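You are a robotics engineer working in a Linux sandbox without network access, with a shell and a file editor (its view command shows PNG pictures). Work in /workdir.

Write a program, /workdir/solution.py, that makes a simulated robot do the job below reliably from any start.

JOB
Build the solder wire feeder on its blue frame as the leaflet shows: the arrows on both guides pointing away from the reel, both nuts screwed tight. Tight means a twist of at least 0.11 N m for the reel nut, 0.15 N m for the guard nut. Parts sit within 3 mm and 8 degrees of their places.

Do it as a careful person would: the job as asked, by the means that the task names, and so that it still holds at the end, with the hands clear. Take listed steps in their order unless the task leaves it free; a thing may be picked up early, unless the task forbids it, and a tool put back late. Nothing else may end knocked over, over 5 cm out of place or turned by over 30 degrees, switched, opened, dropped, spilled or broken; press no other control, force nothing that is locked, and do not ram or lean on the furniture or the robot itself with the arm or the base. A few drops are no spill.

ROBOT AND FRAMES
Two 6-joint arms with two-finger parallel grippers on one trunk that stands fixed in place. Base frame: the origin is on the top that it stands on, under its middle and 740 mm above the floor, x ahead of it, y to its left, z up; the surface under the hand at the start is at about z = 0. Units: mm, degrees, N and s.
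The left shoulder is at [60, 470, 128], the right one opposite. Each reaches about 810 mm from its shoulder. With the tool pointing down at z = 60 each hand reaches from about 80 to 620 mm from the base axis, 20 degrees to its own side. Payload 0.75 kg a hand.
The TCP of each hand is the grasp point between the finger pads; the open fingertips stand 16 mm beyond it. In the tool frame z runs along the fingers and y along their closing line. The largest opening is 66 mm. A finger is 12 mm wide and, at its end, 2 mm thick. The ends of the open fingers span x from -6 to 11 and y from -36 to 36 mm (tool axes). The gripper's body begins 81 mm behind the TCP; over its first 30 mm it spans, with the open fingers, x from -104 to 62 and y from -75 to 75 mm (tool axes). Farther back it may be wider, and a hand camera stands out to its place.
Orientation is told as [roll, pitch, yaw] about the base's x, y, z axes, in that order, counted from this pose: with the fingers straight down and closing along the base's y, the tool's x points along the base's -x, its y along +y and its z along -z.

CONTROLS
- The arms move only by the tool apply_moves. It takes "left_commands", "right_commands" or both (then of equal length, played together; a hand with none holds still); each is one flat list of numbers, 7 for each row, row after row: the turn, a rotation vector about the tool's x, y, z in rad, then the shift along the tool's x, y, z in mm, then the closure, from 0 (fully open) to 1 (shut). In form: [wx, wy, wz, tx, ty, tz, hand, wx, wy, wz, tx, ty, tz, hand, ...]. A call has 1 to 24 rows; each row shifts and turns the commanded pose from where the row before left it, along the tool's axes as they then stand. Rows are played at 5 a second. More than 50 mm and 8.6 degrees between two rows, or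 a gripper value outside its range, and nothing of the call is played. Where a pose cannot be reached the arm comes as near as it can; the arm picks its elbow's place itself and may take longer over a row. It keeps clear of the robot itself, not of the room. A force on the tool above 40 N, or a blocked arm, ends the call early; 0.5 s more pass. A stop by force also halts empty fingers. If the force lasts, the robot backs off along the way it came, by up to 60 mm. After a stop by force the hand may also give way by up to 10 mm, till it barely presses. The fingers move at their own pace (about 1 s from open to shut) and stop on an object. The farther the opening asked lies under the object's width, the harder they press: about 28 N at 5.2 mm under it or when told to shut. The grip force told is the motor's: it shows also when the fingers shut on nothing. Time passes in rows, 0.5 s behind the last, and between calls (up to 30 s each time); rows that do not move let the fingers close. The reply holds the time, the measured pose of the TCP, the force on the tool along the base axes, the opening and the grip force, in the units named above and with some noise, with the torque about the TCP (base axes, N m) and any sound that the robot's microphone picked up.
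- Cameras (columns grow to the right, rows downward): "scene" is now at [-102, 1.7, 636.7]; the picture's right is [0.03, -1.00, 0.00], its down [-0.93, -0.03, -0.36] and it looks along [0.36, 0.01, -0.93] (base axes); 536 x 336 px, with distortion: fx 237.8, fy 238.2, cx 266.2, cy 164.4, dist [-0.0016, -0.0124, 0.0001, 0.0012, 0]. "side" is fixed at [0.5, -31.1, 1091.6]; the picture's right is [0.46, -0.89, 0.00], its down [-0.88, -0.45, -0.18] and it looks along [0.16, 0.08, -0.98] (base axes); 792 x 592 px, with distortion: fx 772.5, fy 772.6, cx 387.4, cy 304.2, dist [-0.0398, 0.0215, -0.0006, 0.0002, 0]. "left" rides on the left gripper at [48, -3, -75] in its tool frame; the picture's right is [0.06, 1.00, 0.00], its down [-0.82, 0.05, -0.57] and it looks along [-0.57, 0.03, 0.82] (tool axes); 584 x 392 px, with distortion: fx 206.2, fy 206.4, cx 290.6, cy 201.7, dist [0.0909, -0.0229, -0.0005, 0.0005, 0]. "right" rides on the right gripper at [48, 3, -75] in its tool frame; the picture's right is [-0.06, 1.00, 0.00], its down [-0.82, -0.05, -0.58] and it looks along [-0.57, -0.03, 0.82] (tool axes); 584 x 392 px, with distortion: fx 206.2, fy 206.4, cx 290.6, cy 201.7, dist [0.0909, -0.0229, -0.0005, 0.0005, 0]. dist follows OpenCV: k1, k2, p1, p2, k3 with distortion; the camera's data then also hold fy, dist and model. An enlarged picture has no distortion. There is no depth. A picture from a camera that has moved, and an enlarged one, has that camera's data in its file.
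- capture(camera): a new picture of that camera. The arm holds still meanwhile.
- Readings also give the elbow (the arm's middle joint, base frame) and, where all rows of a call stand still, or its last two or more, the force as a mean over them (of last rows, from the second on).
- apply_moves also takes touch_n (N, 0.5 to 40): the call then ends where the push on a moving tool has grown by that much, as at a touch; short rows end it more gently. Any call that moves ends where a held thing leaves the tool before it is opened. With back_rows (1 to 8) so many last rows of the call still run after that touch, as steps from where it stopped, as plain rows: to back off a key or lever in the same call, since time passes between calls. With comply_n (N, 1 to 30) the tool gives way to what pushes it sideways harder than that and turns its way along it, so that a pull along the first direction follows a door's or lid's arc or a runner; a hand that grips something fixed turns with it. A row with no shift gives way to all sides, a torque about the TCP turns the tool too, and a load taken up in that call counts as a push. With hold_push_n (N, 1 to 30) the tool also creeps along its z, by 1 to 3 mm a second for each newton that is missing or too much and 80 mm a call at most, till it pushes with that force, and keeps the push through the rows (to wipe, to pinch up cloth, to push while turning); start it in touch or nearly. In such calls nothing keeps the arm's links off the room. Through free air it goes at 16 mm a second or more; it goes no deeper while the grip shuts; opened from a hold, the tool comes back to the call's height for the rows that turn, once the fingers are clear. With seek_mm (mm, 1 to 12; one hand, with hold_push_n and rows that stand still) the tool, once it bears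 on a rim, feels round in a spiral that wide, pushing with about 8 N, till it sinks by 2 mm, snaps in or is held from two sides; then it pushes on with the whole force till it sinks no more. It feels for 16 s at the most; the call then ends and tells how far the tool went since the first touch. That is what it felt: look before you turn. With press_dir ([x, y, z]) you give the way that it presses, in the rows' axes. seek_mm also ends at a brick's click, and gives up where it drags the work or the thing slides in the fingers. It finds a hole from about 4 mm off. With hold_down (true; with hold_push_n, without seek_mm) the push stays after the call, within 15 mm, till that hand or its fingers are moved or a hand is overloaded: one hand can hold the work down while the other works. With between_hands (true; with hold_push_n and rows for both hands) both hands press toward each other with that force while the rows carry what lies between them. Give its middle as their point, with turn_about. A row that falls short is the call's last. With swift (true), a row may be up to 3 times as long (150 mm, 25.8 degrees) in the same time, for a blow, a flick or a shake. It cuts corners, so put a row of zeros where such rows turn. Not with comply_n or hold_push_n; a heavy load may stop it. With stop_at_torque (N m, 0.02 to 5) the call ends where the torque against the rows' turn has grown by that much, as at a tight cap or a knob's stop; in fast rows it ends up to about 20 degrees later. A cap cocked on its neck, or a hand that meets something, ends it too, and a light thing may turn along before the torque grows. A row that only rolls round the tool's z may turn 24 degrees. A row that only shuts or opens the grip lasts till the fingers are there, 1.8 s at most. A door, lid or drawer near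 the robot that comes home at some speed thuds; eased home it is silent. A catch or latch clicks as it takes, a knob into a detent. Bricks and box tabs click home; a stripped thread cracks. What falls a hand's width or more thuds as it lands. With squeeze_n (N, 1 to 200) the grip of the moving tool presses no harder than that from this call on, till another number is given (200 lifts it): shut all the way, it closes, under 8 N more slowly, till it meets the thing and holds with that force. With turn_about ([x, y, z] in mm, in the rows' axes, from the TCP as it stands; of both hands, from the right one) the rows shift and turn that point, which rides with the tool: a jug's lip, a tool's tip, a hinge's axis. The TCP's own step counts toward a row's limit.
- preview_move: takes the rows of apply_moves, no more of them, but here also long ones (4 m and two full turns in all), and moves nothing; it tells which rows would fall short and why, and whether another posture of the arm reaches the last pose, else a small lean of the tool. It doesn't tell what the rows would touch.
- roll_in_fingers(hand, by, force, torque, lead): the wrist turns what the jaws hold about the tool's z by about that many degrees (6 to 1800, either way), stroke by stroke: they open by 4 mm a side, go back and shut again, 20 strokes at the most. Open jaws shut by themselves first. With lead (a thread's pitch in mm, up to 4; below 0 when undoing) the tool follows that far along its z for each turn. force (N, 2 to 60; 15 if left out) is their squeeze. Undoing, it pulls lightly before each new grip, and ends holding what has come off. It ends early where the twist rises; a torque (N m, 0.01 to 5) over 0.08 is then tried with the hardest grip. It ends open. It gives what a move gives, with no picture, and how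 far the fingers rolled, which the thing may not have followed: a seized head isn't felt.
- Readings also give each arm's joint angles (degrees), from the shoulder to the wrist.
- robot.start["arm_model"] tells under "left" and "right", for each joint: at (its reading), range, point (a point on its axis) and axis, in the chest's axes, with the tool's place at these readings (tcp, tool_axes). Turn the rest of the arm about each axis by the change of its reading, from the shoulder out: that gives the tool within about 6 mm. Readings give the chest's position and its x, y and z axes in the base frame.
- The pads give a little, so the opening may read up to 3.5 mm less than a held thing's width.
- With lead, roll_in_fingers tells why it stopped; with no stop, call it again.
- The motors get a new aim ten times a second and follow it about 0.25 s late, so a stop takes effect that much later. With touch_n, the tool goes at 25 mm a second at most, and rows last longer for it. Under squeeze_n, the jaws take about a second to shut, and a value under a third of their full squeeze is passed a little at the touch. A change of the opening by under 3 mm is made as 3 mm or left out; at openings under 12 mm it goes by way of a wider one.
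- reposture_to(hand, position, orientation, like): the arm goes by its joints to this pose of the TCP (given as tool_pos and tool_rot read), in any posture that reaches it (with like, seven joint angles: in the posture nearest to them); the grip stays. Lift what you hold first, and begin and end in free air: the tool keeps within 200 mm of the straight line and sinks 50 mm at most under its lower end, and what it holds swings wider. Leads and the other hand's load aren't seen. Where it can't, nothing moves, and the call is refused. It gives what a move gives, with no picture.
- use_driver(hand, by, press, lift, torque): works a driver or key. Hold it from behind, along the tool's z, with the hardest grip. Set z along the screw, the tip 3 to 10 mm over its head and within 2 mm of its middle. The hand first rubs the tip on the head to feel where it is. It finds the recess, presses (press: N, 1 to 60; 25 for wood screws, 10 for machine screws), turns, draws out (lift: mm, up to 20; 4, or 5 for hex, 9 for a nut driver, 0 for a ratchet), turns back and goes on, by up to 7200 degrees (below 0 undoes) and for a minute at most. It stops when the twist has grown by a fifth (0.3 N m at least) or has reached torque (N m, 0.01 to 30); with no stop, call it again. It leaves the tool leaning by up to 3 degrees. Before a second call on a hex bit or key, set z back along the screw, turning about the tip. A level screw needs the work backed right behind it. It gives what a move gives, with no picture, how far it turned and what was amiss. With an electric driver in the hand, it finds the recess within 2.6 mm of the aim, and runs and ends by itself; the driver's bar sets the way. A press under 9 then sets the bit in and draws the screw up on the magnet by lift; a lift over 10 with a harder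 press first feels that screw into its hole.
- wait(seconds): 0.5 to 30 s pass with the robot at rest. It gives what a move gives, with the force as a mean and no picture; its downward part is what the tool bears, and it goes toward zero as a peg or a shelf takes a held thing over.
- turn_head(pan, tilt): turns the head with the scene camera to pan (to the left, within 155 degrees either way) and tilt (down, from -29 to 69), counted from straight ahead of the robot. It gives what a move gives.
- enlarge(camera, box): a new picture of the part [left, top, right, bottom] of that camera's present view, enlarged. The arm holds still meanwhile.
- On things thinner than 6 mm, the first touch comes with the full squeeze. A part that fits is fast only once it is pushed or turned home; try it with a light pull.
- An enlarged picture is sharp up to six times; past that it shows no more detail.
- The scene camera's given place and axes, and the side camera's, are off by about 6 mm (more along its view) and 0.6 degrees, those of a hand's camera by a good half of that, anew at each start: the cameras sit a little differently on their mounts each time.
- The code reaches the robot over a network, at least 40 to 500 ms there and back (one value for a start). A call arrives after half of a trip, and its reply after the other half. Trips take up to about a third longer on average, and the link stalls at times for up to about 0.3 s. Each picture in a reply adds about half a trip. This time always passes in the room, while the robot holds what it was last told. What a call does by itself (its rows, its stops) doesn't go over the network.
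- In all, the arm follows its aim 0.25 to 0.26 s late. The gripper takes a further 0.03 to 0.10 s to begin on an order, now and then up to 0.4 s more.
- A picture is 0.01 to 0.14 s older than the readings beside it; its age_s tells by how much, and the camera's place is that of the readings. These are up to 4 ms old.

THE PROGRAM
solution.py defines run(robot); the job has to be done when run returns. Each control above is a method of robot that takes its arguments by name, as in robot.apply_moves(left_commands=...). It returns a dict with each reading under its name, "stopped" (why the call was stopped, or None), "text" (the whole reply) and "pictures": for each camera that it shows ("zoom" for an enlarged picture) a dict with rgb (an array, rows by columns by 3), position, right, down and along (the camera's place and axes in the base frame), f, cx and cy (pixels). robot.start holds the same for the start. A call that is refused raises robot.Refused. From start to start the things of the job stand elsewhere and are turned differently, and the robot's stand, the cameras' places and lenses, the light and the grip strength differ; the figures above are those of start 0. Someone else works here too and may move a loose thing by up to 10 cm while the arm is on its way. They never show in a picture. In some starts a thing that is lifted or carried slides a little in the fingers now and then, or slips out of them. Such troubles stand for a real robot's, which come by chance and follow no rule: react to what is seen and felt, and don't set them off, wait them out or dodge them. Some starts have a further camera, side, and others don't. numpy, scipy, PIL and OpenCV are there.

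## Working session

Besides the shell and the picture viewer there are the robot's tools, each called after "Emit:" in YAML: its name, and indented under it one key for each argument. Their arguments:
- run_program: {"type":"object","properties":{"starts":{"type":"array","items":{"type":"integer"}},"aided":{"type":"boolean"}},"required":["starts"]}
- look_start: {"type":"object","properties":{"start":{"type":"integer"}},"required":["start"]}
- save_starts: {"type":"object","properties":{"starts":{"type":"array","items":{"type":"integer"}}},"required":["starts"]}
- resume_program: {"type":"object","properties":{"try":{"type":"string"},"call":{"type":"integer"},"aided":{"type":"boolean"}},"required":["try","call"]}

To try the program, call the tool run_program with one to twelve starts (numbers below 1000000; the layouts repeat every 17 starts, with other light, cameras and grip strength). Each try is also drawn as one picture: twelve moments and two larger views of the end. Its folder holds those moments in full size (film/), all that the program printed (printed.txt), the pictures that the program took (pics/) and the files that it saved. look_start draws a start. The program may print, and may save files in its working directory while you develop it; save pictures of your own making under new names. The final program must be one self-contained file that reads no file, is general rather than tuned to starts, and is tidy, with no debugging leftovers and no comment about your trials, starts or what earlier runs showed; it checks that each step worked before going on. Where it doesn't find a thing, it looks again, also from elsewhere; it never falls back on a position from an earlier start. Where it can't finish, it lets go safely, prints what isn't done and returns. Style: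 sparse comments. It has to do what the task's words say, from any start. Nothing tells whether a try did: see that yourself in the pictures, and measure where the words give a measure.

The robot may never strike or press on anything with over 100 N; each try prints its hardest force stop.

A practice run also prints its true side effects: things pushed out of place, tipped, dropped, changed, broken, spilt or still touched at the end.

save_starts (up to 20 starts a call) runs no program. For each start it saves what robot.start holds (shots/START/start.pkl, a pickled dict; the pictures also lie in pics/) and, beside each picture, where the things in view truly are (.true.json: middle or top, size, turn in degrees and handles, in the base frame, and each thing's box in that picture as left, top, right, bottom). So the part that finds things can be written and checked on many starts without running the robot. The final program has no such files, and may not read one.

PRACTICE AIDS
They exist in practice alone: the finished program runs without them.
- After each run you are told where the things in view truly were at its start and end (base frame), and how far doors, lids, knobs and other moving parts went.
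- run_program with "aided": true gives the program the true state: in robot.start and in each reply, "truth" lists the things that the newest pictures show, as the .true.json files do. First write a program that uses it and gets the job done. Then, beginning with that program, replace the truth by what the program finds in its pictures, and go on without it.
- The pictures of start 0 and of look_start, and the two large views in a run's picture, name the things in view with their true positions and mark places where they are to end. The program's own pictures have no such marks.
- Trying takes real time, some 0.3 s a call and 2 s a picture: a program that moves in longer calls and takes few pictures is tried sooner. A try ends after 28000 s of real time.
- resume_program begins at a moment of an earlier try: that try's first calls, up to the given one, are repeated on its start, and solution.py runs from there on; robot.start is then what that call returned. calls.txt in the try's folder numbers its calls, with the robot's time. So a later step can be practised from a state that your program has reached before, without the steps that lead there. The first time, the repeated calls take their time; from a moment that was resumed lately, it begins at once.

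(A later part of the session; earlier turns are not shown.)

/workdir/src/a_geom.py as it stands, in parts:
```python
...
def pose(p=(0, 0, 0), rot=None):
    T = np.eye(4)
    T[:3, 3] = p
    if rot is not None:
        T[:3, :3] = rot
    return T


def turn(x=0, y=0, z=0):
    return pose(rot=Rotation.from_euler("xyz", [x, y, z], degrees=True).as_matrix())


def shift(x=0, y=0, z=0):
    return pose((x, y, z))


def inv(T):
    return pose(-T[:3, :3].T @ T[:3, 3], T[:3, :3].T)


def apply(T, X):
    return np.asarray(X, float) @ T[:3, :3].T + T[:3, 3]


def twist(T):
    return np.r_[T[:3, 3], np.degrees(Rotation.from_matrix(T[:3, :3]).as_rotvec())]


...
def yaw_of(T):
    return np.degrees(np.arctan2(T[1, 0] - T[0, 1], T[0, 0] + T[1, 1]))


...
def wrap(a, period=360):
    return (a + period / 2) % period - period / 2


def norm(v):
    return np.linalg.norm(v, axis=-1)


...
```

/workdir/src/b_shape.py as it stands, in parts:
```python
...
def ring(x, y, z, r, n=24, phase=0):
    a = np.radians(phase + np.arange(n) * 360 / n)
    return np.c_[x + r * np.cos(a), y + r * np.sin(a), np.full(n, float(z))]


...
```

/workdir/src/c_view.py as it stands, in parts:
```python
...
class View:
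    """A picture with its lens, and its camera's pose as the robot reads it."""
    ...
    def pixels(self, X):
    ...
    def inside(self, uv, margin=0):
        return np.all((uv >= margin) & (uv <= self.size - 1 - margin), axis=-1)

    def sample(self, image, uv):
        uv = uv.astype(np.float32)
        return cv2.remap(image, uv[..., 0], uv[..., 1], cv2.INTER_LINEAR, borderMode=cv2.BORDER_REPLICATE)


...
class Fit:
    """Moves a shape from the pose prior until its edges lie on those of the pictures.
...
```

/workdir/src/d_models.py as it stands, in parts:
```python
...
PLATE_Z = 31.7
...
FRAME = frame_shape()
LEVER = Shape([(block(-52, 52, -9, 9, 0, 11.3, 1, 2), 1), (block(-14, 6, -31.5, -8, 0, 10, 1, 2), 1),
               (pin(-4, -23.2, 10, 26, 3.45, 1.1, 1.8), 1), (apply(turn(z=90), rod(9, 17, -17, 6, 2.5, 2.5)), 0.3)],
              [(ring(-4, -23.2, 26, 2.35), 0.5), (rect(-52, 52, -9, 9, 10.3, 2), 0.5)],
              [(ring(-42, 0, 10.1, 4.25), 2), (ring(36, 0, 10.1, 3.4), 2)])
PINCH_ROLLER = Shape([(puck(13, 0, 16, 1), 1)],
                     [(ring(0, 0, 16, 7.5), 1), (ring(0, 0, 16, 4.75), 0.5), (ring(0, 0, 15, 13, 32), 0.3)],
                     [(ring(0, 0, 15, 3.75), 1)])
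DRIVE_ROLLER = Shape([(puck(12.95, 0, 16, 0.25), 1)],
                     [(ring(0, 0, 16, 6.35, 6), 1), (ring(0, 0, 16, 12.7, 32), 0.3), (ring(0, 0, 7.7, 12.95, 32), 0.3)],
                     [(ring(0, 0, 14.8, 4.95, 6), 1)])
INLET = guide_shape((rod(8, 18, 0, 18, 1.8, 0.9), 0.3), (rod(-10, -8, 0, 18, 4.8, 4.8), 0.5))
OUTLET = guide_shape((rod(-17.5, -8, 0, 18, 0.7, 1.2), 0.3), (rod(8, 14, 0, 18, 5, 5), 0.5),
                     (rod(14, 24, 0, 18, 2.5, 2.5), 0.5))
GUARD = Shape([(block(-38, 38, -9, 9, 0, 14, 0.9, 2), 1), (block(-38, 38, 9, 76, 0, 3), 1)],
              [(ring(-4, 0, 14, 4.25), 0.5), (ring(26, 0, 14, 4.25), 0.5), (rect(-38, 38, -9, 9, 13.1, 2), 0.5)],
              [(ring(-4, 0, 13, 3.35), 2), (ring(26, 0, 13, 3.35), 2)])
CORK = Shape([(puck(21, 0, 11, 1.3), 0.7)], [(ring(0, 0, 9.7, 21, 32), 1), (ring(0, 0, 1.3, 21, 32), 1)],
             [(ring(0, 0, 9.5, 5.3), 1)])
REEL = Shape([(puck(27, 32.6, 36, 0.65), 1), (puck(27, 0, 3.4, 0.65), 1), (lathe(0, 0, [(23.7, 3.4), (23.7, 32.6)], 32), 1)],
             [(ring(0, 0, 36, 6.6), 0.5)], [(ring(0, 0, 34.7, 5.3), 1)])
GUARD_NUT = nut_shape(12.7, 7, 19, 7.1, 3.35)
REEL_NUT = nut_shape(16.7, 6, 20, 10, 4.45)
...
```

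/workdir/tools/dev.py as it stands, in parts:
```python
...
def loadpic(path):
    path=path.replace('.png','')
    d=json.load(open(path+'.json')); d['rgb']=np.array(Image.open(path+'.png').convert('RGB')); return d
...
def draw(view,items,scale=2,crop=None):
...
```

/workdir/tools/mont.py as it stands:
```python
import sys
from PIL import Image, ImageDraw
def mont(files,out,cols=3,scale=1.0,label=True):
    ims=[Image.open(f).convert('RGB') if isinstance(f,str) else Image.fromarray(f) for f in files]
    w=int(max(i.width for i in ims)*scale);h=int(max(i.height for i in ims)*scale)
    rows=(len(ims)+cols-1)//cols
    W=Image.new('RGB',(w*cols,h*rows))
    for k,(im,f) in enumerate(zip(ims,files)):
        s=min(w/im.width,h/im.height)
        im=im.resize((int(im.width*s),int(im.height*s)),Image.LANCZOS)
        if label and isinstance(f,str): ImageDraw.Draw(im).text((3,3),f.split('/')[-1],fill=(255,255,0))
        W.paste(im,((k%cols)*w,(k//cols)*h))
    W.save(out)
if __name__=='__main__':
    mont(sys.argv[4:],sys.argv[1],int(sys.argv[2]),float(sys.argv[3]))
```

```bash
cd /workdir; python3 -c "
import pickle,numpy as np
np.set_printoptions(precision=2,suppress=True,floatmode='fixed')
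L=pickle.load(open('runs/008_start18/log.pkl','rb'))
for t,c,q in L: print(t.ljust(5),c-q)
"
```

```text
back  [-0.30 -1.15 -1.50 -0.22  0.02 -0.15]
A     [-0.11  0.26 -0.76  0.39  0.02  0.08]
zero  [-0.11  0.28 -0.97  0.34  0.29 -0.01]
zero  [-0.14  0.24 -0.96  0.39  0.25 -0.06]
zero  [-0.15  0.25 -1.02  0.39  0.29 -0.06]
zero  [-0.11  0.17 -0.94  0.30  0.24  0.01]
wait  [-0.16  0.15 -1.00  0.35  0.24 -0.06]
tiny  [-0.11  0.11 -1.00  0.37  0.19 -0.09]
tiny  [-0.05  0.16 -0.96  0.43  0.17 -0.03]
tiny  [-0.01 -0.31 -0.92 -0.00 -0.17  0.05]
tiny  [ 0.07 -0.28 -0.84 -0.01  0.32  0.15]
tiny  [ 0.13 -0.23 -0.79  0.05  0.28  0.11]
tiny  [ 0.22 -0.30 -0.70  0.08 -0.04  0.21]
tiny  [ 0.28 -0.24 -0.65  0.14 -0.08  0.27]
tiny  [ 0.28 -0.25 -0.49  0.24 -0.26  0.16]
tiny  [ 0.30 -0.15 -0.51  0.29 -0.06  0.18]
tiny  [ 0.23 -0.11 -0.50  0.34  0.17  0.11]
tiny  [ 0.27 -0.21 -0.48  0.31  0.05  0.08]
tiny  [ 0.28 -0.30 -0.33  0.42 -0.04  0.07]
back  [ 0.03 -1.63 -0.74 -0.31 -0.31  0.01]
A     [ 0.31 -0.19  0.30  0.16 -0.60  0.57]
zero  [ 0.32 -0.31  0.31  0.12 -0.62  0.49]
zero  [ 0.31 -0.30  0.25  0.12 -0.58  0.48]
zero  [ 0.28 -0.34  0.27  0.17 -0.64  0.44]
zero  [ 0.29 -0.28  0.19  0.17 -0.62  0.45]
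wait  [ 0.32 -0.29  0.10  0.08 -0.57  0.50]
tiny  [ 0.36 -0.30  0.18  0.14 -0.58  0.44]
tiny  [ 0.29 -0.19  0.13  0.24 -0.44  0.26]
tiny  [ 0.34 -0.26  0.15  0.30 -0.33  0.31]
tiny  [ 0.21 -0.33  0.03  0.35 -0.09  0.17]
tiny  [ 0.25 -0.25 -0.23  0.37  0.03  0.14]
tiny  [ 0.32 -0.21 -0.23  0.30 -0.14  0.14]
tiny  [ 0.26 -0.15 -0.23  0.45 -0.09  0.06]
tiny  [ 0.36 -0.23 -0.22 -0.10 -0.16  0.13]
tiny  [ 0.38 -0.22 -0.19  0.01 -0.22  0.14]
tiny  [ 0.37 -0.16 -0.15  0.07 -0.27  0.23]
tiny  [ 0.30 -0.19 -0.17  0.08 -0.07  0.18]
tiny  [ 0.31 -0.16 -0.15  0.14 -0.06  0.19]
back  [-0.28 -1.32 -1.29 -0.27  0.06 -0.31]
fast  [ 0.03 -0.31  0.27  0.20 -0.31  0.28]
wait  [-0.01 -0.44  0.13  0.07 -0.23  0.08]
back  [-0.08 -1.62 -0.85 -0.10  0.03 -0.26]
fast  [ 0.24 -0.28  0.30  0.34 -0.42  0.35]
wait  [ 0.28 -0.30  0.09  0.02 -0.24  0.48]
back  [ 0.12 -1.75 -0.74 -0.31 -0.20 -0.10]
fast  [ 0.31 -0.27  0.05  0.43 -0.12  0.29]
wait  [ 0.26 -0.39 -0.03  0.39 -0.05  0.15]
back  [-0.08 -1.67 -0.88 -0.22 -0.08 -0.13]
fast  [ 0.44 -0.29  0.14  0.30 -0.38  0.56]
wait  [ 0.38 -0.32 -0.08  0.30 -0.13  0.50]
back  [ 0.09 -1.54 -0.78 -0.17 -0.37  0.14]
slow  [ 0.16 -0.25 -0.11  0.30 -0.16 -0.03]
wait  [ 0.15 -0.22 -0.23  0.30 -0.07 -0.04]
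back  [ 0.07 -1.49 -0.95 -0.26 -0.33 -0.26]
slow  [ 0.27 -0.27 -0.09  0.21 -0.22  0.31]
wait  [ 0.24 -0.25 -0.20  0.21 -0.13  0.28]
back  [-0.38 -1.52 -1.29 -0.18  0.29 -0.55]
slow  [ 0.29 -0.18  0.09 -0.07 -0.40  0.31]
wait  [ 0.25 -0.22  0.07 -0.02 -0.43  0.26]
back  [-0.32 -1.47 -0.75 -0.03 -0.55 -0.50]
slow  [-0.00 -0.35  0.11  0.44 -0.32 -0.22]
wait  [ 0.02 -0.37  0.06  0.35 -0.30 -0.17]
back  [-0.41 -1.19 -1.23 -0.33 -0.06 -0.62]
dith  [-0.23 -0.84 -0.43  0.01 -0.43 -0.12]
wait  [-0.27 -0.80 -0.46  0.10 -0.39 -0.19]
back  [-0.06 -1.33 -1.37 -0.42  0.20 -0.07]
dith  [ 0.08 -0.57 -0.50 -0.09 -0.24  0.01]
wait  [ 0.07 -0.58 -0.47 -0.09 -0.24  0.00]
back  [-0.32 -1.56 -0.89 -0.26 -0.33 -0.45]
dith  [-0.14 -0.83 -0.23  0.13 -0.23 -0.47]
wait  [-0.15 -0.83 -0.26  0.13 -0.21 -0.48]
```

```bash
cd /workdir; D=runs/007_start18/pics; ls $D | tr '\n' ' '; for n in 006_scene 007_zoom 011_zoom 015_zoom; do python3 -c "
import json,glob
for f in glob.glob('$D/${n:0:3}*.json'): print(f[-14:],{k:v for k,v in json.load(open(f)).items()})"; done
```

```text
000_left.json 000_left.png 000_right.json 000_right.png 000_scene.json 000_scene.png 000_side.json 000_side.png 007_scene.json 007_scene.png 008_zoom.json 008_zoom.png 009_zoom.json 009_zoom.png 010_zoom.json 010_zoom.png 011_zoom.json 011_zoom.png 012_zoom.json 012_zoom.png 013_zoom.json 013_zoom.png 014_zoom.json 014_zoom.png 015_zoom.json 015_zoom.png 016_zoom.json 016_zoom.png 007_scene.json {'position': [-101.8, -0.0, 636.8], 'right': [0.0, -1.0, 0.0], 'down': [-0.9316, 0.0, -0.3636], 'along': [0.3636, 0.0, -0.9316], 'f': 223.5, 'cx': 266.2, 'cy': 164.4, 'fy': 223.8, 'dist': [-0.0016, -0.0124, 0.0001, 0.0012, 0], 'model': 'radial', 'age_s': 0.047}
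/011_zoom.json {'position': [-101.8, -0.0, 636.8], 'right': [0.0, -1.0, 0.0], 'down': [-0.9316, 0.0, -0.3636], 'along': [0.3636, 0.0, -0.9316], 'f': 634.7, 'cx': 786.9, 'cy': 155.2, 'age_s': 0.044}
/015_zoom.json {'position': [-101.8, -0.0, 636.8], 'right': [0.0, -1.0, 0.0], 'down': [-0.9316, 0.0, -0.3636], 'along': [0.3636, 0.0, -0.9316], 'f': 654.0, 'cx': 264.9, 'cy': -174.1, 'age_s': 0.028}
```

```bash
cd /workdir; cat >> tools/dev.py <<'EOF'
def truth_of(S):
    out={}
    for f in glob.glob(f'/workdir/shots/{S%17}/pics/000_*.true.json'):
        for t in json.load(open(f))['things']:
            o={'pinch lever':(0,-7.5),'inlet guide':(4,0),'outlet guide':(3,0),'roller guard':(0,33.5)}.get(t['name'],(0,0))
            out[t['name']]=shift(*t['centre'][:2],31.7 if t['name']=='feeder frame' else 0)@turn(z=t['yaw'])@shift(-o[0],-o[1],0)
    return out
EOF
cat > /tmp/t12.py <<'EOF'
exec(open('/workdir/tools/dev.py').read())
def stitch(whole,tiles,k=3):
    h,w=whole['rgb'].shape[:2]
    out={**{a:whole[a] for a in ('position','right','down','along')},'f':k*whole['f'],'cx':k*whole['cx'],'cy':k*whole['cy']}
    rgb=np.zeros((k*h,k*w,3),np.uint8)
    for border in (cv2.BORDER_TRANSPARENT,):
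      for t in tiles:
        s=out['f']/t['f']; A=np.array([[s,0,out['cx']-s*t['cx']],[0,s,out['cy']-s*t['cy']]])
        cv2.warpAffine(t['rgb'],A,(k*w,k*h),rgb,cv2.INTER_LINEAR,border)
    out['rgb']=rgb; return out
ims=[]
for D in sorted(glob.glob('runs/007_*')):
    p=stitch(loadpic(glob.glob(D+'/pics/007_scene.png')[0]),[loadpic(f) for f in sorted(glob.glob(D+'/pics/*_zoom.png'))])
    S=int(D.split('start')[1]); pickle.dump(p,open(f'/tmp/pano{S}.pkl','wb')); ims.append(cv2.resize(p['rgb'][:760],None,fx=.4,fy=.4,interpolation=cv2.INTER_AREA))
mont(ims,'/tmp/a.png',3)
EOF
python3 /tmp/t12.py
```

```text
(no output)
```

View /tmp/a.png

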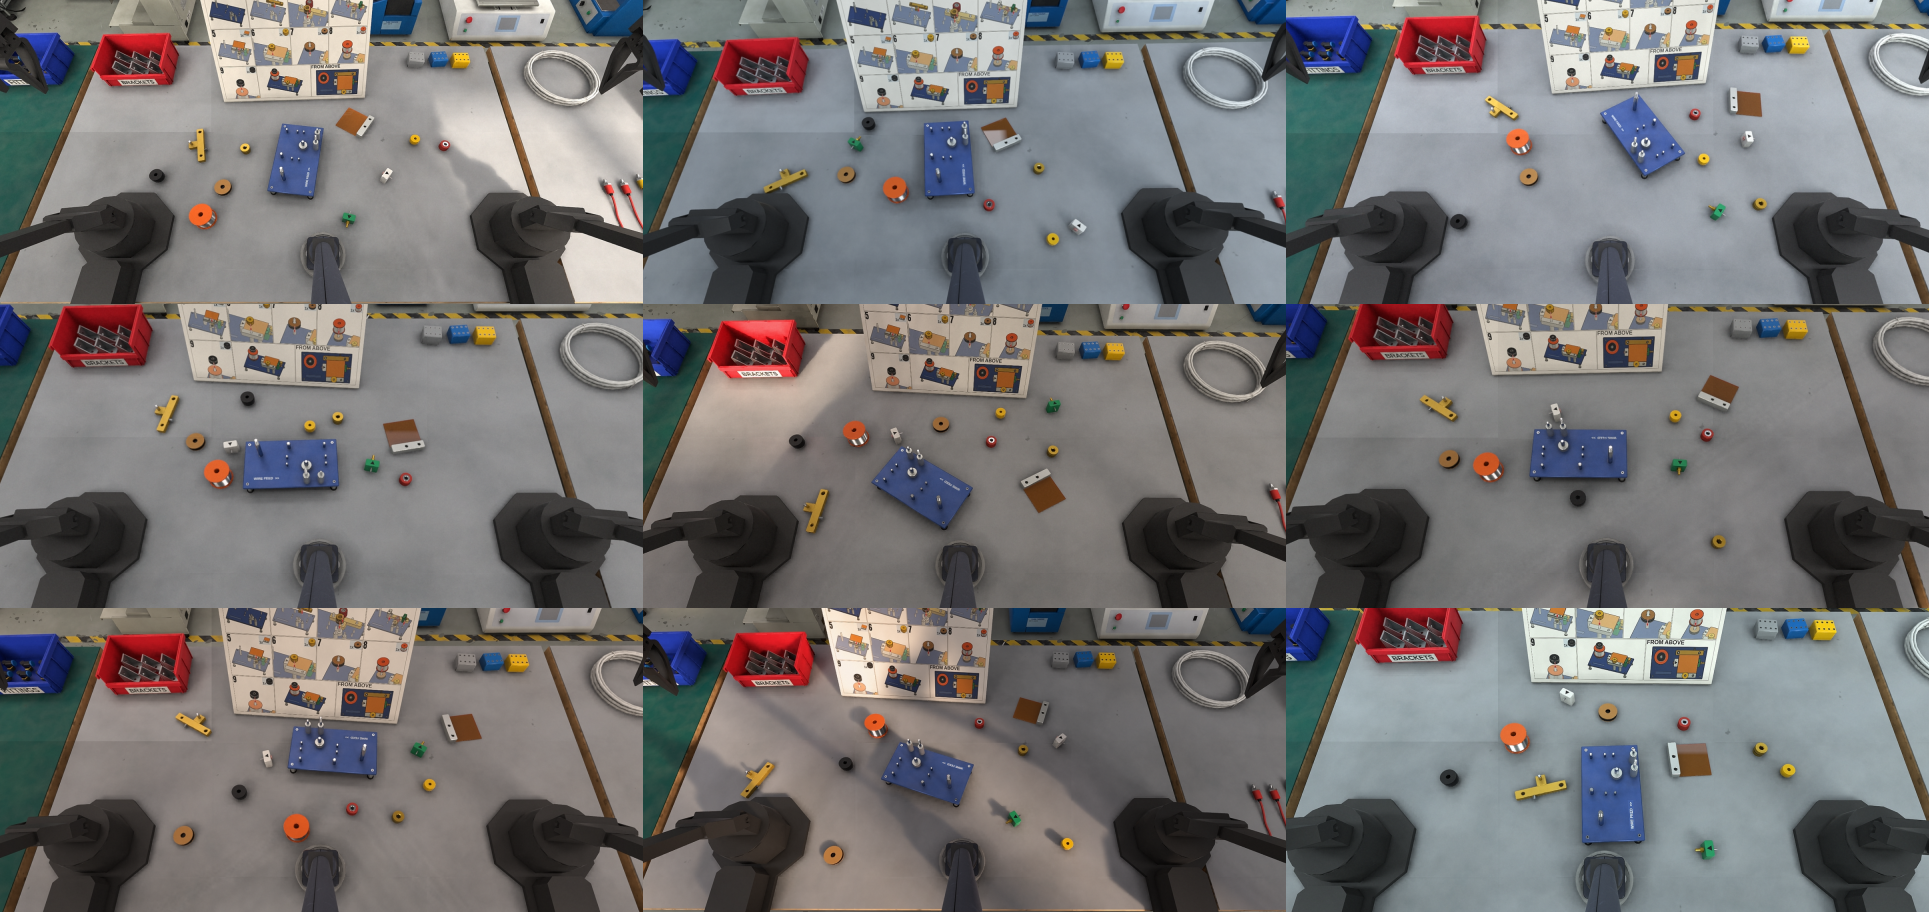

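```bash
cd /workdir; cat > /tmp/t13.py <<'EOF'
exec(open('/workdir/tools/dev.py').read())
def tone(v):
    L=np.log(v.smooth+10); small=L[::6,::6].reshape(-1,3); d=small-small.mean(1,keepdims=True)
    mid=small[(norm(d)<.2)&(small.mean(1)>np.log(70))]; white=np.median(mid-mid.mean(1,keepdims=True),0)
    L=L-white; a=L[...,0]-L[...,1]; b=L[...,1]-L[...,2]
    return np.degrees(np.arctan2(b,a)),np.hypot(a,b),L.mean(-1)-np.median(mid.mean(1))
spots={'feeder frame':(-40,0,0),'cork brake disc':(13,0,11),'wire reel':(17,0,36),'pinch lever':(-22,0,11),'drive roller':(9.5,0,16),'pinch roller':(10.5,0,16),'inlet guide':(0,10,28),'outlet guide':(0,10,28),'roller guard':(0,45,3),'reel nut':(11,0,20),'guard nut':(8,0,19)}
SH={'feeder frame':FRAME,'cork brake disc':CORK,'wire reel':REEL,'pinch lever':LEVER,'drive roller':DRIVE_ROLLER,'pinch roller':PINCH_ROLLER,'inlet guide':INLET,'outlet guide':OUTLET,'roller guard':GUARD,'reel nut':REEL_NUT,'guard nut':GUARD_NUT}
res={n:[] for n in spots}
for S in range(18,27):
    v=View(pickle.load(open(f'/tmp/pano{S}.pkl','rb'))); tr=truth_of(S); H,C,B=tone(v)
    for n,T in tr.items():
        if n not in spots: continue
        best=max((Fit(SH[n],[v],T,[15,15,4,.5,.5,3],reach=(5,2,1),start=shift(dx,dy)@T) for dx in (-12,-4,4,12) for dy in (-12,-4,4,12)),key=lambda f:f.score)
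        p=np.array(spots[n],float); P=ring(0,0,p[2],p[0],12) if p[1]==0 and p[0]>0 else p+ring(0,0,0,2,6)
        uv=v.pixels(apply(best.pose,P))[None]
        res[n].append([np.median(v.sample(X.astype(np.float32),uv)) for X in (H,C,B)]+[best.score])
for n,r in res.items():
    r=np.array(r); print(n.ljust(16),'hue',r[:,0].round(0).astype(int),'chroma',r[:,1].round(2),'\n                 bright',r[:,2].round(1),'score',r[:,3].round(2))
EOF
python3 /tmp/t13.py
```

```text
feeder frame     hue [-118 -119 -117 -117 -119 -118 -117 -118 -119] chroma [0.53 0.53 0.51 0.51 0.52 0.52 0.51 0.55 0.53] 
                 bright [-0.3 -0.4 -0.3 -0.3 -0.4 -0.4 -0.3 -0.3 -0.4] score [0.62 0.54 0.55 0.55 0.5  0.57 0.57 0.58 0.59]
cork brake disc  hue [58 58 58 58 57 58 58 58 57] chroma [0.58 0.59 0.58 0.6  0.59 0.6  0.6  0.67 0.6 ] 
                 bright [-0.1 -0.2 -0.1 -0.2 -0.2 -0.2 -0.2  0.1 -0.2] score [0.79 0.71 0.77 0.76 0.77 0.73 0.75 0.77 0.8 ]
wire reel        hue [45 44 40 42 37 43 45 44 40] chroma [1.13 1.11 0.98 1.05 0.97 1.09 1.12 1.15 1.02] 
                 bright [-0.3 -0.3 -0.2 -0.2 -0.3 -0.3 -0.3 -0.1 -0.2] score [0.75 0.72 0.7  0.7  0.69 0.69 0.72 0.71 0.76]
pinch lever      hue [75 75 76 75 76 75 76 74 75] chroma [0.8  0.82 0.77 0.8  0.85 0.82 0.79 0.86 0.85] 
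                 bright [ 0.1 -0.1  0.2  0.1 -0.   0.   0.2  0.2 -0. ] score [0.66 0.66 0.73 0.67 0.65 0.57 0.67 0.66 0.75]
drive roller     hue [78 77 76 77 77 77 76 76 76] chroma [0.85 0.91 0.92 0.91 0.89 0.97 0.95 0.87 0.92] 
                 bright [ 0.1 -0.2 -0.2  0.  -0.  -0.3 -0.4 -0.2 -0.2] score [0.66 0.59 0.6  0.61 0.64 0.56 0.6  0.49 0.66]
pinch roller     hue [3 5 5 5 5 5 6 4 6] chroma [0.83 0.96 0.88 0.96 0.91 0.93 1.   0.96 0.99] 
                 bright [-0.4 -0.5 -0.4 -0.5 -0.4 -0.5 -0.5 -0.5 -0.5] score [0.85 0.69 0.77 0.75 0.83 0.81 0.73 0.74 0.84]
inlet guide      hue [ 59  55  58  61  50  63  60 -54  56] chroma [0.03 0.04 0.04 0.04 0.04 0.05 0.04 0.01 0.04] 
                 bright [0.5 0.5 0.5 0.5 0.4 0.5 0.5 0.3 0.5] score [0.8  0.72 0.75 0.71 0.79 0.77 0.82 0.73 0.85]
outlet guide     hue [159 157 159 158 158 158 158 159 159] chroma [1.08 1.01 1.14 1.1  1.07 1.08 1.09 1.33 1.17] 
                 bright [-0.4 -0.5 -0.4 -0.4 -0.4 -0.4 -0.5 -0.3 -0.5] score [0.69 0.64 0.66 0.7  0.74 0.69 0.71 0.65 0.68]
roller guard     hue [54 30 48 37 58 50 52 56 55] chroma [0.8  0.17 0.64 0.41 0.83 0.64 0.7  0.77 0.78] 
                 bright [-0.5  0.1 -0.6 -0.4 -0.7 -0.7 -0.7 -0.8 -0.7] score [0.71 0.7  0.73 0.7  0.74 0.73 0.72 0.75 0.72]
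reel nut         hue [-19   3 -11  16  -7   4 -16 -71  -9] chroma [0.02 0.02 0.03 0.03 0.03 0.03 0.02 0.03 0.02] 
                 bright [-0.9 -0.9 -1.1 -0.9 -0.8 -1.1 -0.9 -0.9 -1. ] score [0.83 0.77 0.72 0.78 0.83 0.67 0.78 0.7  0.84]
guard nut        hue [82 81 81 80 81 81 81 82 81] chroma [1.85 1.54 1.47 1.38 1.47 1.54 1.6  2.06 1.57] 
                 bright [-0.3 -0.2 -0.1 -0.1 -0.1 -0.2 -0.2 -0.1 -0.2] score [0.7  0.69 0.72 0.71 0.77 0.76 0.8  0.66 0.84]
```

```bash
cd /workdir; cat > src/e_find.py <<'EOF'


# ---------------------------------------------------------------- finding things

def band(x, low, high, soft):
    return np.clip(np.minimum(x - low, high - x) / soft + 0.5, 0, 1)


class Tones:
    """Hue, chroma and local brightness of a picture, balanced on the grey bench."""

    def __init__(self, view, hidden=None):
        self.view = view
        self.clear = np.ones(view.rgb.shape[:2], np.float32) if hidden is None else 1 - hidden.astype(np.float32)
        log = np.log(view.smooth + 10)
        light = log.mean(-1)
        tint = log - light[..., None]
        grey = (norm(tint) < 0.25) & (light > np.log(60)) & (self.clear > 0)
        if grey.sum() < 100:
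            grey[:] = True
        log = log - np.median(tint[grey], axis=0)
        red, yellow = log[..., 0] - log[..., 1], log[..., 1] - log[..., 2]
        self.hue, self.chroma = np.degrees(np.arctan2(yellow, red)), np.hypot(red, yellow)
        filled = np.where(self.clear > 0, light, np.median(light[grey]))
        window = int(np.clip(55 * view.f[0] / view.pose[2, 3], 10, 120)) * 2 + 1
        self.light = light - cv2.medianBlur((filled * 45).astype(np.uint8), window) / np.float32(45)

    def tinted(self, hue, width, low, high=9):
        return band(wrap(self.hue - hue), -width, width, 8) * band(self.chroma, low, high, 0.4 * low)

    def dark(self):
        return band(self.light, -9, -0.5, 0.3) * band(self.chroma, -1, 0.3, 0.1)

    def bright(self):
        return band(self.light, 0.12, 9, 0.16) * band(self.chroma, -1, 0.25, 0.1)


def flatten(view, image, z, centre, half, cell):
    """The picture laid on the level plane at z: a square map with x along its columns and y along its rows."""
    steps = np.arange(-half, half + 1) * cell
    x, y = np.meshgrid(centre[0] + steps, centre[1] + steps)
    uv = view.pixels(np.stack([x, y, np.full_like(x, z)], -1))
    return view.sample(image.astype(np.float32), uv) * view.inside(uv)


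def stencil(kind, T, eye, z, half, cell):
    """The outline of the coloured solids, as flatten would show it, and a rim round it."""
    inner = np.zeros((2 * half + 1,) * 2, np.uint8)
    for k in kind.coloured:
        X = apply(T, kind.shape.points[kind.shape.solids[k][0]])
        flat = (eye + (X - eye) * ((z - eye[2]) / (X[:, 2:] - eye[2])) - T[:3, 3])[:, :2] / cell + half
        cv2.fillConvexPoly(inner, cv2.convexHull((flat * 16).astype(np.int32)), 1, shift=4)
    rim = cv2.dilate(inner, np.ones((3, 3), np.uint8), iterations=int(6 / cell)) - inner
    return inner.astype(np.float32), rim.astype(np.float32)


def search(kind, tones, centre, radius, others=(), allowed=lambda p: True):
    """The thing's likely poses within radius of centre, as (quality, pose), the best first."""
    view, cell = tones.view, 1.5 if kind.size < 100 else 3.0
    z, eye = kind.base + kind.face, view.pose[:3, 3]
    half, play = int((kind.size + 12) / cell) + 6, int((0.5 * kind.size + 8) / cell)
    whole = int(radius / cell) + half + play
    clear = flatten(view, tones.clear, z, centre, whole, cell)
    key = flatten(view, kind.key(tones), z, centre, whole, cell) * clear
    sigma = kind.blob / cell
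    blobs = cv2.GaussianBlur(key, (0, 0), sigma) - cv2.GaussianBlur(key, (0, 0), 2 * sigma)
    peaks = np.argwhere((blobs >= cv2.dilate(blobs, np.ones((int(2 * sigma) + 3,) * 2))) & (blobs > 0.05))
    peaks = [p for p in peaks if norm(p - whole) * cell < radius and allowed(centre[:2] + (p[::-1] - whole) * cell)]
    found = []
    for row, col in sorted(peaks, key=lambda p: -blobs[tuple(p)])[:6]:
        window = np.s_[row - half - play:row + half + play + 1, col - half - play:col + half + play + 1]
        middle = shift(*(centre[:2] + (np.array([col, row]) - whole) * cell), kind.base)
        tries = []
        for yaw in np.arange(0, kind.period, 6) if kind.period == 360 else [0]:
            T = middle @ turn(z=yaw) @ shift(*-kind.middle)
            masks = stencil(kind, T, eye, z, half, cell)
            inner, rim = (cv2.matchTemplate(key[window], m, cv2.TM_CCORR)
                          / np.maximum(cv2.matchTemplate(clear[window], m, cv2.TM_CCORR), 0.6 * m.sum()) for m in masks)
            _, best, _, at = cv2.minMaxLoc(inner - rim)
            tries.append((best, shift(*(np.array(at) - play) * cell) @ T))
        match = np.array([m for m, _ in tries])
        tops = [tries[k] for k in np.argsort(-match) if match[k] >= max(match[k - 1], match[(k + 1) % len(match)], 0.2)]
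        for best, T in tops[:4]:
            for yaw in {0: [0], 60: [0, 20, 40], 180: range(0, 360, 30), 360: [0]}[kind.period]:
                fit = Fit(kind.shape, [view], T @ turn(z=yaw), kind.spread(8, 0.02 * eye[2] * (eye[2] < 500) + 0.5, 1, 12),
                          others=others, reach=(5, 2.5, 1.2))
                if fit.count > 20:
                    found.append((fit.score + 0.4 * best + kind.arrow(view, fit.pose), fit.pose))
    return sorted(found, key=lambda f: -f[0])


def find_leaflet(view):
    """The pose of the leaflet's lower edge: where a wide stretch of fine print begins."""
    grey = np.log(view.smooth.mean(-1) + 10)
    lines = cv2.morphologyEx(grey, cv2.MORPH_BLACKHAT, np.ones((7, 7), np.uint8)) > 0.12
    half, cell, centre = 110, 4.0, np.array([450.0, 0.0])
    busy = flatten(view, cv2.GaussianBlur(cv2.dilate(lines.astype(np.float32), np.ones((5, 5))), (0, 0), 2), 0, centre, half, cell)
    best = (0, None)
    for yaw in range(-24, 25, 2):
        turned = cv2.warpAffine(busy, cv2.getRotationMatrix2D((half, half), yaw, 1), busy.shape)
        across = cv2.blur(turned, (1, 105))
        edge = np.roll(cv2.blur(across, (3, 1)), -1, 1) - np.roll(cv2.blur(across, (9, 1)), 5, 1)
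        deep = np.roll(cv2.blur(across, (31, 1)), -15, 1)
        _, merit, _, at = cv2.minMaxLoc((edge * deep)[:, 40:-40])
        if merit > best[0]:
            best = (merit, shift(*centre) @ turn(z=yaw) @ shift((at[0] + 40 - half) * cell, (at[1] - half) * cell))
    return best
EOF
cat > src/d_parts.py <<'EOF'


# ---------------------------------------------------------------- what to know of each thing

class Kind:
    """period: turns that look alike (0 round, 180 alike but for an arrow, 360 none)."""

    base = 0.0

    def __init__(self, name, shape, key, period=0, coloured=(0,), **more):
        self.name, self.shape, self.key, self.period, self.coloured = name, shape, key, period, coloured
        body = np.vstack([shape.points[shape.solids[k][0]] for k in coloured])
        low, high = body.min(0), body.max(0)
        self.middle = np.r_[(low + high)[:2] / 2, 0]
        self.size = norm(body[:, :2] - self.middle[:2]).max()
        self.blob = 0.2 * np.sqrt(np.prod((high - low)[:2])) + 2
        self.face = high[2]
        self.__dict__.update(more)

    def spread(self, across, up, tilt, yaw):
        return [across, across, up, tilt, tilt, yaw if self.period else 0.01]

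    def arrow(self, view, T):
        """How clearly a guide's arrow points along its x: 0.2 at best, below 0 if it points the other way."""
        if self.period != 180:
            return 0.0
        spots = np.array([[-2.7, -2.7, 28], [-2.7, 2.7, 28], [2.7, -2.7, 28], [2.7, 2.7, 28]])
        light = np.log(view.sample(view.smooth, view.pixels(apply(T, spots))[None])[0].max(-1) + 10)
        return float(np.clip(0.5 * (light[2:].mean() - light[:2].mean()), -0.2, 0.2))


BASE = Kind("frame", FRAME, lambda t: t.tinted(-118, 22, 0.25), 360, base=PLATE_Z)
PARTS = [
    Kind("pinch lever", LEVER, lambda t: t.tinted(76, 13, 0.4), 360, (0, 1)),
    Kind("pinch roller", PINCH_ROLLER, lambda t: t.tinted(4, 20, 0.4)),
    Kind("drive roller", DRIVE_ROLLER, lambda t: t.tinted(77, 12, 0.4) * (0.6 + 0.4 * band(t.chroma, 0, 1.2, 0.2)), 60),
    Kind("inlet guide", INLET, lambda t: t.bright(), 180),
    Kind("outlet guide", OUTLET, lambda t: t.tinted(158, 25, 0.45), 180),
    Kind("roller guard", GUARD, lambda t: np.maximum(t.tinted(45, 22, 0.2, 1.0), 0.6 * t.bright()), 360, (0, 1)),
    Kind("guard nut", GUARD_NUT, lambda t: t.tinted(82, 12, 0.5) * (0.6 + 0.4 * band(t.chroma, 1.15, 9, 0.2))),
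    Kind("cork brake disc", CORK, lambda t: t.tinted(59, 12, 0.3, 0.9)),
    Kind("wire reel", REEL, lambda t: t.tinted(42, 16, 0.6)),
    Kind("reel nut", REEL_NUT, lambda t: t.dark()),
]
EOF
cat > /tmp/t14.py <<'EOF'
exec(open('/workdir/tools/dev.py').read())
def allowed(p): return p[0]>-70 and min(norm(p-[60,470]),norm(p-[60,-470]))<640 and abs(p[1])<650
for S in map(int,sys.argv[1:]):
    v=View(pickle.load(open(f'/tmp/pano{S}.pkl','rb'))); tr=truth_of(S); t0=time.time()
    m,L=find_leaflet(v); out=[]
    if 'leaflet' in tr: T=tr['leaflet']@turn(z=90)@shift(-96); out.append(f'leaf {m:.2f} {twist(inv(T)@L)[[0,1,5]].round(0)}')
    tones=Tones(v)
    for k in [BASE]+PARTS:
        T=tr['feeder frame' if k is BASE else k.name]
        f=search(k,tones,np.array([250.,0]),680,allowed=lambda p:allowed(p) and not(apply(inv(L),[*p,0])[0]>0 and abs(apply(inv(L),[*p,0])[1])<230+.45*apply(inv(L),[*p,0])[0]))
        ok=lambda P:norm(P[:2,3]-T[:2,3])<25 and (k.period==0 or abs(wrap(yaw_of(P)-yaw_of(T),60 if k.period==60 else 360))<12)
        good=max([q for q,P in f if ok(P)]+[0]); bad=max([q for q,P in f if not ok(P) and not(k.period==60 and norm(P[:2,3]-T[:2,3])<25)]+[0])
        out.append(f'{k.name.split()[0][:3]+k.name.split()[-1][:1]} {good:.2f}/{bad:.2f}'+('!!' if bad>good-.1 else ''))
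    print(S,' '.join(out),f'{time.time()-t0:.1f}s')
EOF
python3 /tmp/t14.py 18 19 20 21 22 23 24 25 26
```

```text
18 leaf 0.33 [-15.  -9.   0.] fraf 0.92/0.65 pinl 0.48/0.38!! pinr 1.09/0.49 drir 1.02/0.53 inlg 0.00/0.82!! outg 1.17/0.80 rolg 0.00/0.53!! guan 0.95/0.84 cord 1.09/0.28 wirr 1.08/0.28 reen 1.13/0.44 7.5s
19 fraf 0.87/0.58 pinl 0.51/0.40 pinr 0.95/0.49 drir 0.00/0.41!! inlg 0.00/0.69!! outg 1.11/0.73 rolg 0.00/0.52!! guan 1.00/0.77 cord 1.04/0.31 wirr 1.07/0.26 reen 1.07/0.39 8.1s
20 fraf 0.83/0.60 pinl 0.50/0.38 pinr 1.02/0.49 drir 0.00/0.54!! inlg 0.00/0.51!! outg 1.02/0.65 rolg 0.00/0.59!! guan 1.00/0.72 cord 1.10/0.27 wirr 0.98/0.29 reen 0.94/0.37 8.1s
21 leaf 0.27 [-3. -3. -1.] fraf 0.84/0.59 pinl 0.54/0.38 pinr 1.00/0.44 drir 0.97/0.49 inlg 0.00/0.49!! outg 1.19/0.87 rolg 0.00/0.56!! guan 0.98/0.79 cord 1.07/0.32 wirr 1.04/0.26 reen 1.08/0.37 7.8s
22 leaf 0.31 [-15.   1.  -1.] fraf 0.81/0.58 pinl 0.49/0.41!! pinr 1.09/0.52 drir 0.96/0.47 inlg 0.00/0.54!! outg 1.28/0.92 rolg 0.56/0.48!! guan 1.06/0.44 cord 1.09/0.29 wirr 1.04/0.19 reen 1.14/0.37 7.7s
23 leaf 0.25 [  8. -10.   0.] fraf 0.90/0.66 pinl 0.48/0.35 pinr 1.08/0.48 drir 0.87/0.69 inlg 0.00/0.51!! outg 1.19/0.88 rolg 0.48/0.57!! guan 1.07/0.74 cord 1.07/0.25 wirr 1.05/0.34 reen 0.97/0.53 8.3s
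24 fraf 0.88/0.65 pinl 0.47/0.37 pinr 0.99/0.49 drir 0.90/0.50 inlg 1.17/0.62 outg 1.20/0.83 rolg 0.00/0.52!! guan 1.12/0.37 cord 1.09/0.29 wirr 1.06/0.30 reen 1.12/0.32 8.2s
25 leaf 0.30 [-13.  -5.   0.] fraf 0.70/0.55 pinl 0.52/0.43!! pinr 0.99/0.44 drir 0.91/0.43 inlg 1.08/0.68 outg 1.02/0.71 rolg 0.44/0.50!! guan 0.87/0.49 cord 0.94/0.33 wirr 0.84/0.27 reen 0.89/0.37 7.7s
26 leaf 0.29 [-9. -7.  1.] fraf 0.87/0.60 pinl 0.49/0.57!! pinr 1.12/0.49 drir 1.01/0.47 inlg 0.00/0.66!! outg 0.00/0.55!! rolg 0.00/0.45!! guan 1.17/0.79 cord 1.13/0.34 wirr 1.10/0.29 reen 1.18/0.22 7.7s
```

```bash
cd /workdir; python3 - <<'EOF'
import re
p='src/e_find.py'; s=open(p).read()
s=s.replace("(eye + (X - eye) * ((z - eye[2]) / (X[:, 2:] - eye[2])) - T[:3, 3])","(eye + (X - eye) * ((z - eye[2]) / (X[:, 2:] - eye[2])) - apply(T, kind.middle))")
s=s.replace("-blobs[tuple(p)])[:6]:","-blobs[tuple(p)])[:10]:")
open(p,'w').write(s)
EOF
cat > /tmp/t15.py <<'EOF'
exec(open('/workdir/tools/dev.py').read())
ims=[]
for S in (18,26):
    v=View(pickle.load(open(f'/tmp/pano{S}.pkl','rb'))); t=Tones(v)
    ims.append(cv2.resize((np.dstack([t.bright(),PARTS[4].key(t),PARTS[5].key(t)])*255).astype(np.uint8)[:760],None,fx=.55,fy=.55,interpolation=cv2.INTER_AREA))
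mont(ims,'/tmp/a.png',2)
EOF
python3 /tmp/t15.py;python3 /tmp/t14.py 18 19 20 26
```

```text
18 leaf 0.33 [-15.  -9.   0.] fraf 0.92/0.65 pinl 0.93/0.63 pinr 1.09/0.49 drir 1.02/0.75 inlg 0.00/0.83!! outg 1.17/0.80 rolg 0.97/0.62 guan 0.95/0.84 cord 1.09/0.30 wirr 1.08/0.28 reen 1.13/0.44 9.7s
19 fraf 0.87/0.58 pinl 0.96/0.69 pinr 0.95/0.49 drir 0.00/0.41!! inlg 0.00/0.69!! outg 1.11/0.73 rolg 0.92/0.55 guan 1.00/0.77 cord 1.04/0.31 wirr 1.07/0.26 reen 1.07/0.40 9.7s
20 fraf 0.83/0.60 pinl 1.03/0.68 pinr 1.02/0.49 drir 0.00/0.72!! inlg 0.00/0.51!! outg 1.02/0.65 rolg 1.00/0.62 guan 1.00/0.72 cord 1.10/0.27 wirr 0.98/0.29 reen 0.94/0.37 9.6s
26 leaf 0.29 [-9. -7.  1.] fraf 0.87/0.60 pinl 1.09/0.76 pinr 1.12/0.49 drir 1.01/0.71 inlg 0.00/0.66!! outg 0.00/0.55!! rolg 1.02/0.52 guan 1.17/0.79 cord 1.13/0.34 wirr 1.10/0.29 reen 1.18/0.22 9.8s
```

View /tmp/a.png

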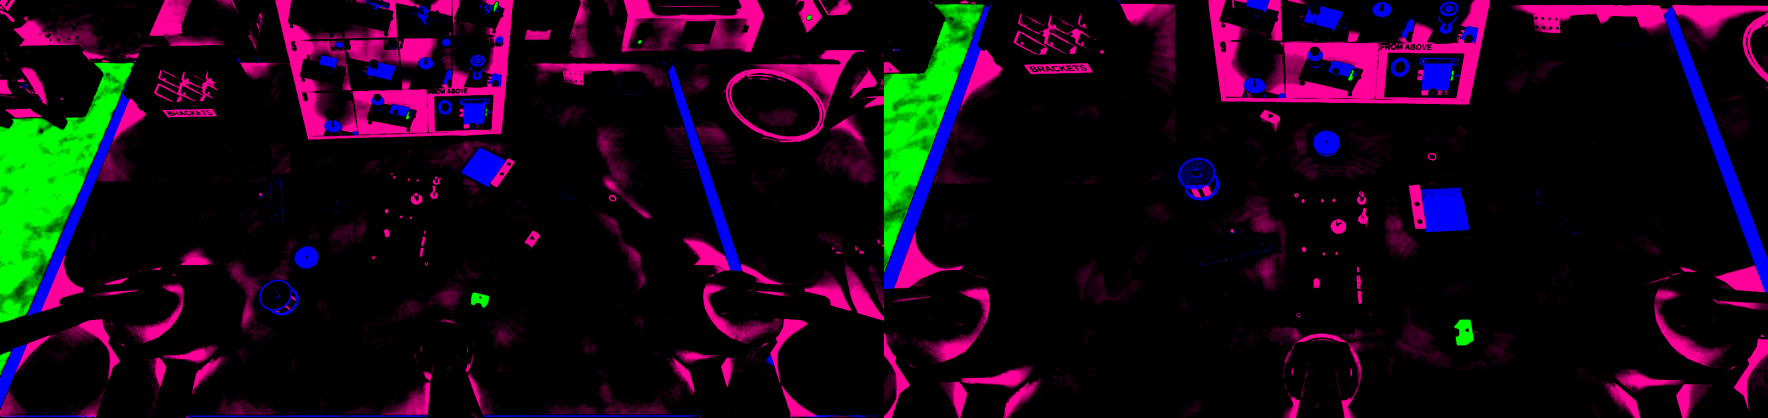

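```bash
cd /workdir; python3 - <<'EOF'
p='src/e_find.py'; s=open(p).read()
s=s.replace("""        filled = np.where(self.clear > 0, light, np.median(light[grey]))
""","""        bench = np.median(light[grey])
        filled = np.where((self.clear > 0) & (self.chroma < 0.3) & (light > bench - 0.5), light, bench)
""")
a=s.index("    found = []\n"); b=s.index("def find_leaflet")
s=s[:a]+'''    matches = []
    for row, col in sorted(peaks, key=lambda p: -blobs[tuple(p)])[:16]:
        window = np.s_[row - half - play:row + half + play + 1, col - half - play:col + half + play + 1]
        middle = shift(*(centre[:2] + (np.array([col, row]) - whole) * cell), kind.base)
        tries = []
        for yaw in range(0, kind.period, 6 if kind.size > 30 else 12) if kind.period > 60 else [0]:
            T = middle @ turn(z=yaw) @ shift(*-kind.middle)
            inner, rim = (cv2.matchTemplate(key[window], m, cv2.TM_CCORR)
                          / np.maximum(cv2.matchTemplate(clear[window], m, cv2.TM_CCORR), 0.6 * m.sum())
                          for m in stencil(kind, T, eye, z, half, cell))
            _, match, _, at = cv2.minMaxLoc(inner - rim)
            tries.append((match, shift(*(np.array(at) - play) * cell) @ T))
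        matches += [t for k, t in enumerate(tries) if t[0] >= max(tries[k - 1][0], tries[(k + 1) % len(tries)][0], 0.15)]
    found = []
    for match, T in sorted(matches, key=lambda m: -m[0])[:10]:
        for yaw in {60: [0, 15, 30, 45], 180: [0, 180, 40, 220, -40, 140]}.get(kind.period, [0]):
            fit = Fit(kind.shape, [view], T @ turn(z=yaw), kind.spread(8, 5, 1, 12), others=others, reach=(4, 2, 1))
            if fit.count > 20:
                found.append((fit.score + 0.4 * match + kind.arrow(view, fit.pose), fit.pose))
    return sorted(found, key=lambda f: -f[0])


'''+s[b:]
open(p,'w').write(s)
EOF
python3 /tmp/t14.py 18 19 20 21 22 23 24 25 26
```

```text
18 leaf 0.33 [-15.  -9.   0.] fraf 0.96/0.66 pinl 0.99/0.68 pinr 1.10/0.44 drir 1.03/0.74 inlg 1.22/0.88 outg 1.18/0.83 rolg 1.02/0.62 guan 1.02/0.84 cord 1.11/0.30 wirr 1.12/0.30 reen 1.18/0.50 10.9s
19 fraf 0.87/0.61 pinl 1.00/0.71 pinr 0.97/0.48 drir 0.94/0.62 inlg 1.13/0.70 outg 1.19/0.81 rolg 0.96/0.54 guan 1.00/0.77 cord 1.05/0.30 wirr 1.08/0.27 reen 1.12/0.58 9.9s
20 fraf 0.89/0.64 pinl 1.06/0.72 pinr 1.04/0.49 drir 0.96/0.73 inlg 0.00/0.55!! outg 1.19/0.80 rolg 1.03/0.63 guan 1.03/0.71 cord 1.11/0.27 wirr 1.06/0.30 reen 1.03/0.50 11.1s
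21 leaf 0.27 [-3. -3. -1.] fraf 0.88/0.64 pinl 1.01/0.72 pinr 1.02/0.44 drir 0.96/0.70 inlg 1.08/0.76 outg 1.23/0.90 rolg 1.00/0.59 guan 1.01/0.79 cord 1.08/0.32 wirr 1.06/0.26 reen 1.14/0.45 10.0s
22 leaf 0.31 [-15.   1.  -1.] fraf 0.83/0.59 pinl 0.98/0.69 pinr 1.09/0.51 drir 0.98/0.71 inlg 1.14/0.56 outg 1.29/0.92 rolg 1.07/0.67 guan 1.08/0.78 cord 1.09/0.31 wirr 1.03/0.19 reen 1.18/0.55 10.4s
23 leaf 0.25 [  8. -10.   0.] fraf 0.92/0.69 pinl 0.91/0.64 pinr 1.08/0.47 drir 0.88/0.71 inlg 1.19/0.75 outg 1.19/0.88 rolg 0.72/0.65!! guan 1.08/0.74 cord 1.07/0.35 wirr 1.05/0.34 reen 1.02/0.53 9.3s
24 fraf 0.91/0.66 pinl 1.02/0.70 pinr 0.99/0.46 drir 0.93/0.71 inlg 1.32/0.80 outg 1.25/0.91 rolg 1.03/0.63 guan 1.13/0.76 cord 1.10/0.29 wirr 1.05/0.29 reen 1.14/0.57 11.6s
25 leaf 0.30 [-13.  -5.   0.] fraf 0.92/0.61 pinl 1.01/0.66 pinr 1.02/0.44 drir 0.91/0.68 inlg 1.16/0.82 outg 1.16/0.79 rolg 1.04/0.64 guan 0.97/0.66 cord 1.10/0.33 wirr 1.07/0.27 reen 1.02/0.54 11.2s
26 leaf 0.29 [-9. -7.  1.] fraf 0.91/0.65 pinl 1.09/0.77 pinr 1.12/0.50 drir 1.03/0.68 inlg 1.24/0.78 outg 1.20/0.82 rolg 1.02/0.64 guan 1.17/0.83 cord 1.14/0.34 wirr 1.13/0.30 reen 1.18/0.54 10.7s
```

```bash
cd /workdir; cat > /tmp/t15.py <<'EOF'
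exec(open('/workdir/tools/dev.py').read())
ims=[]
for S,k in ((20,PARTS[3]),(23,PARTS[5])):
    v=View(pickle.load(open(f'/tmp/pano{S}.pkl','rb'))); t=Tones(v); T=truth_of(S)[k.name]
    f=search(k,t,T[:2,3],60); print([(round(q,2),twist(inv(T)@P)[[0,1,2,5]].round(0)) for q,P in f[:5]])
    u,w=v.pixels(T[:3,3]).astype(int); c=(u-70,w-70,u+70,w+70)
    ims.append(draw(v,[(k.shape,f[0][1])],3,c)); ims.append(cv2.resize((np.dstack([k.key(t)]*3)*255).astype(np.uint8)[c[1]:c[3],c[0]:c[2]],None,fx=3,fy=3))
mont(ims,'/tmp/a.png',4)
EOF
python3 /tmp/t15.py
```

```text
[(1.11, array([10., -7., -4., -1.])), (1.1, array([10., -7., -4., -1.])), (1.1, array([10., -7., -4., -1.])), (1.1, array([11., -7., -4., -0.])), (1.1, array([10., -7., -3., -1.]))]
[(0.73, array([ 0., 11.,  4., -0.])), (0.66, array([  1.,  67.,  -0., 179.])), (0.63, array([-28.,  51.,  -2., -90.])), (0.6, array([38., 47.,  2., 90.]))]
```

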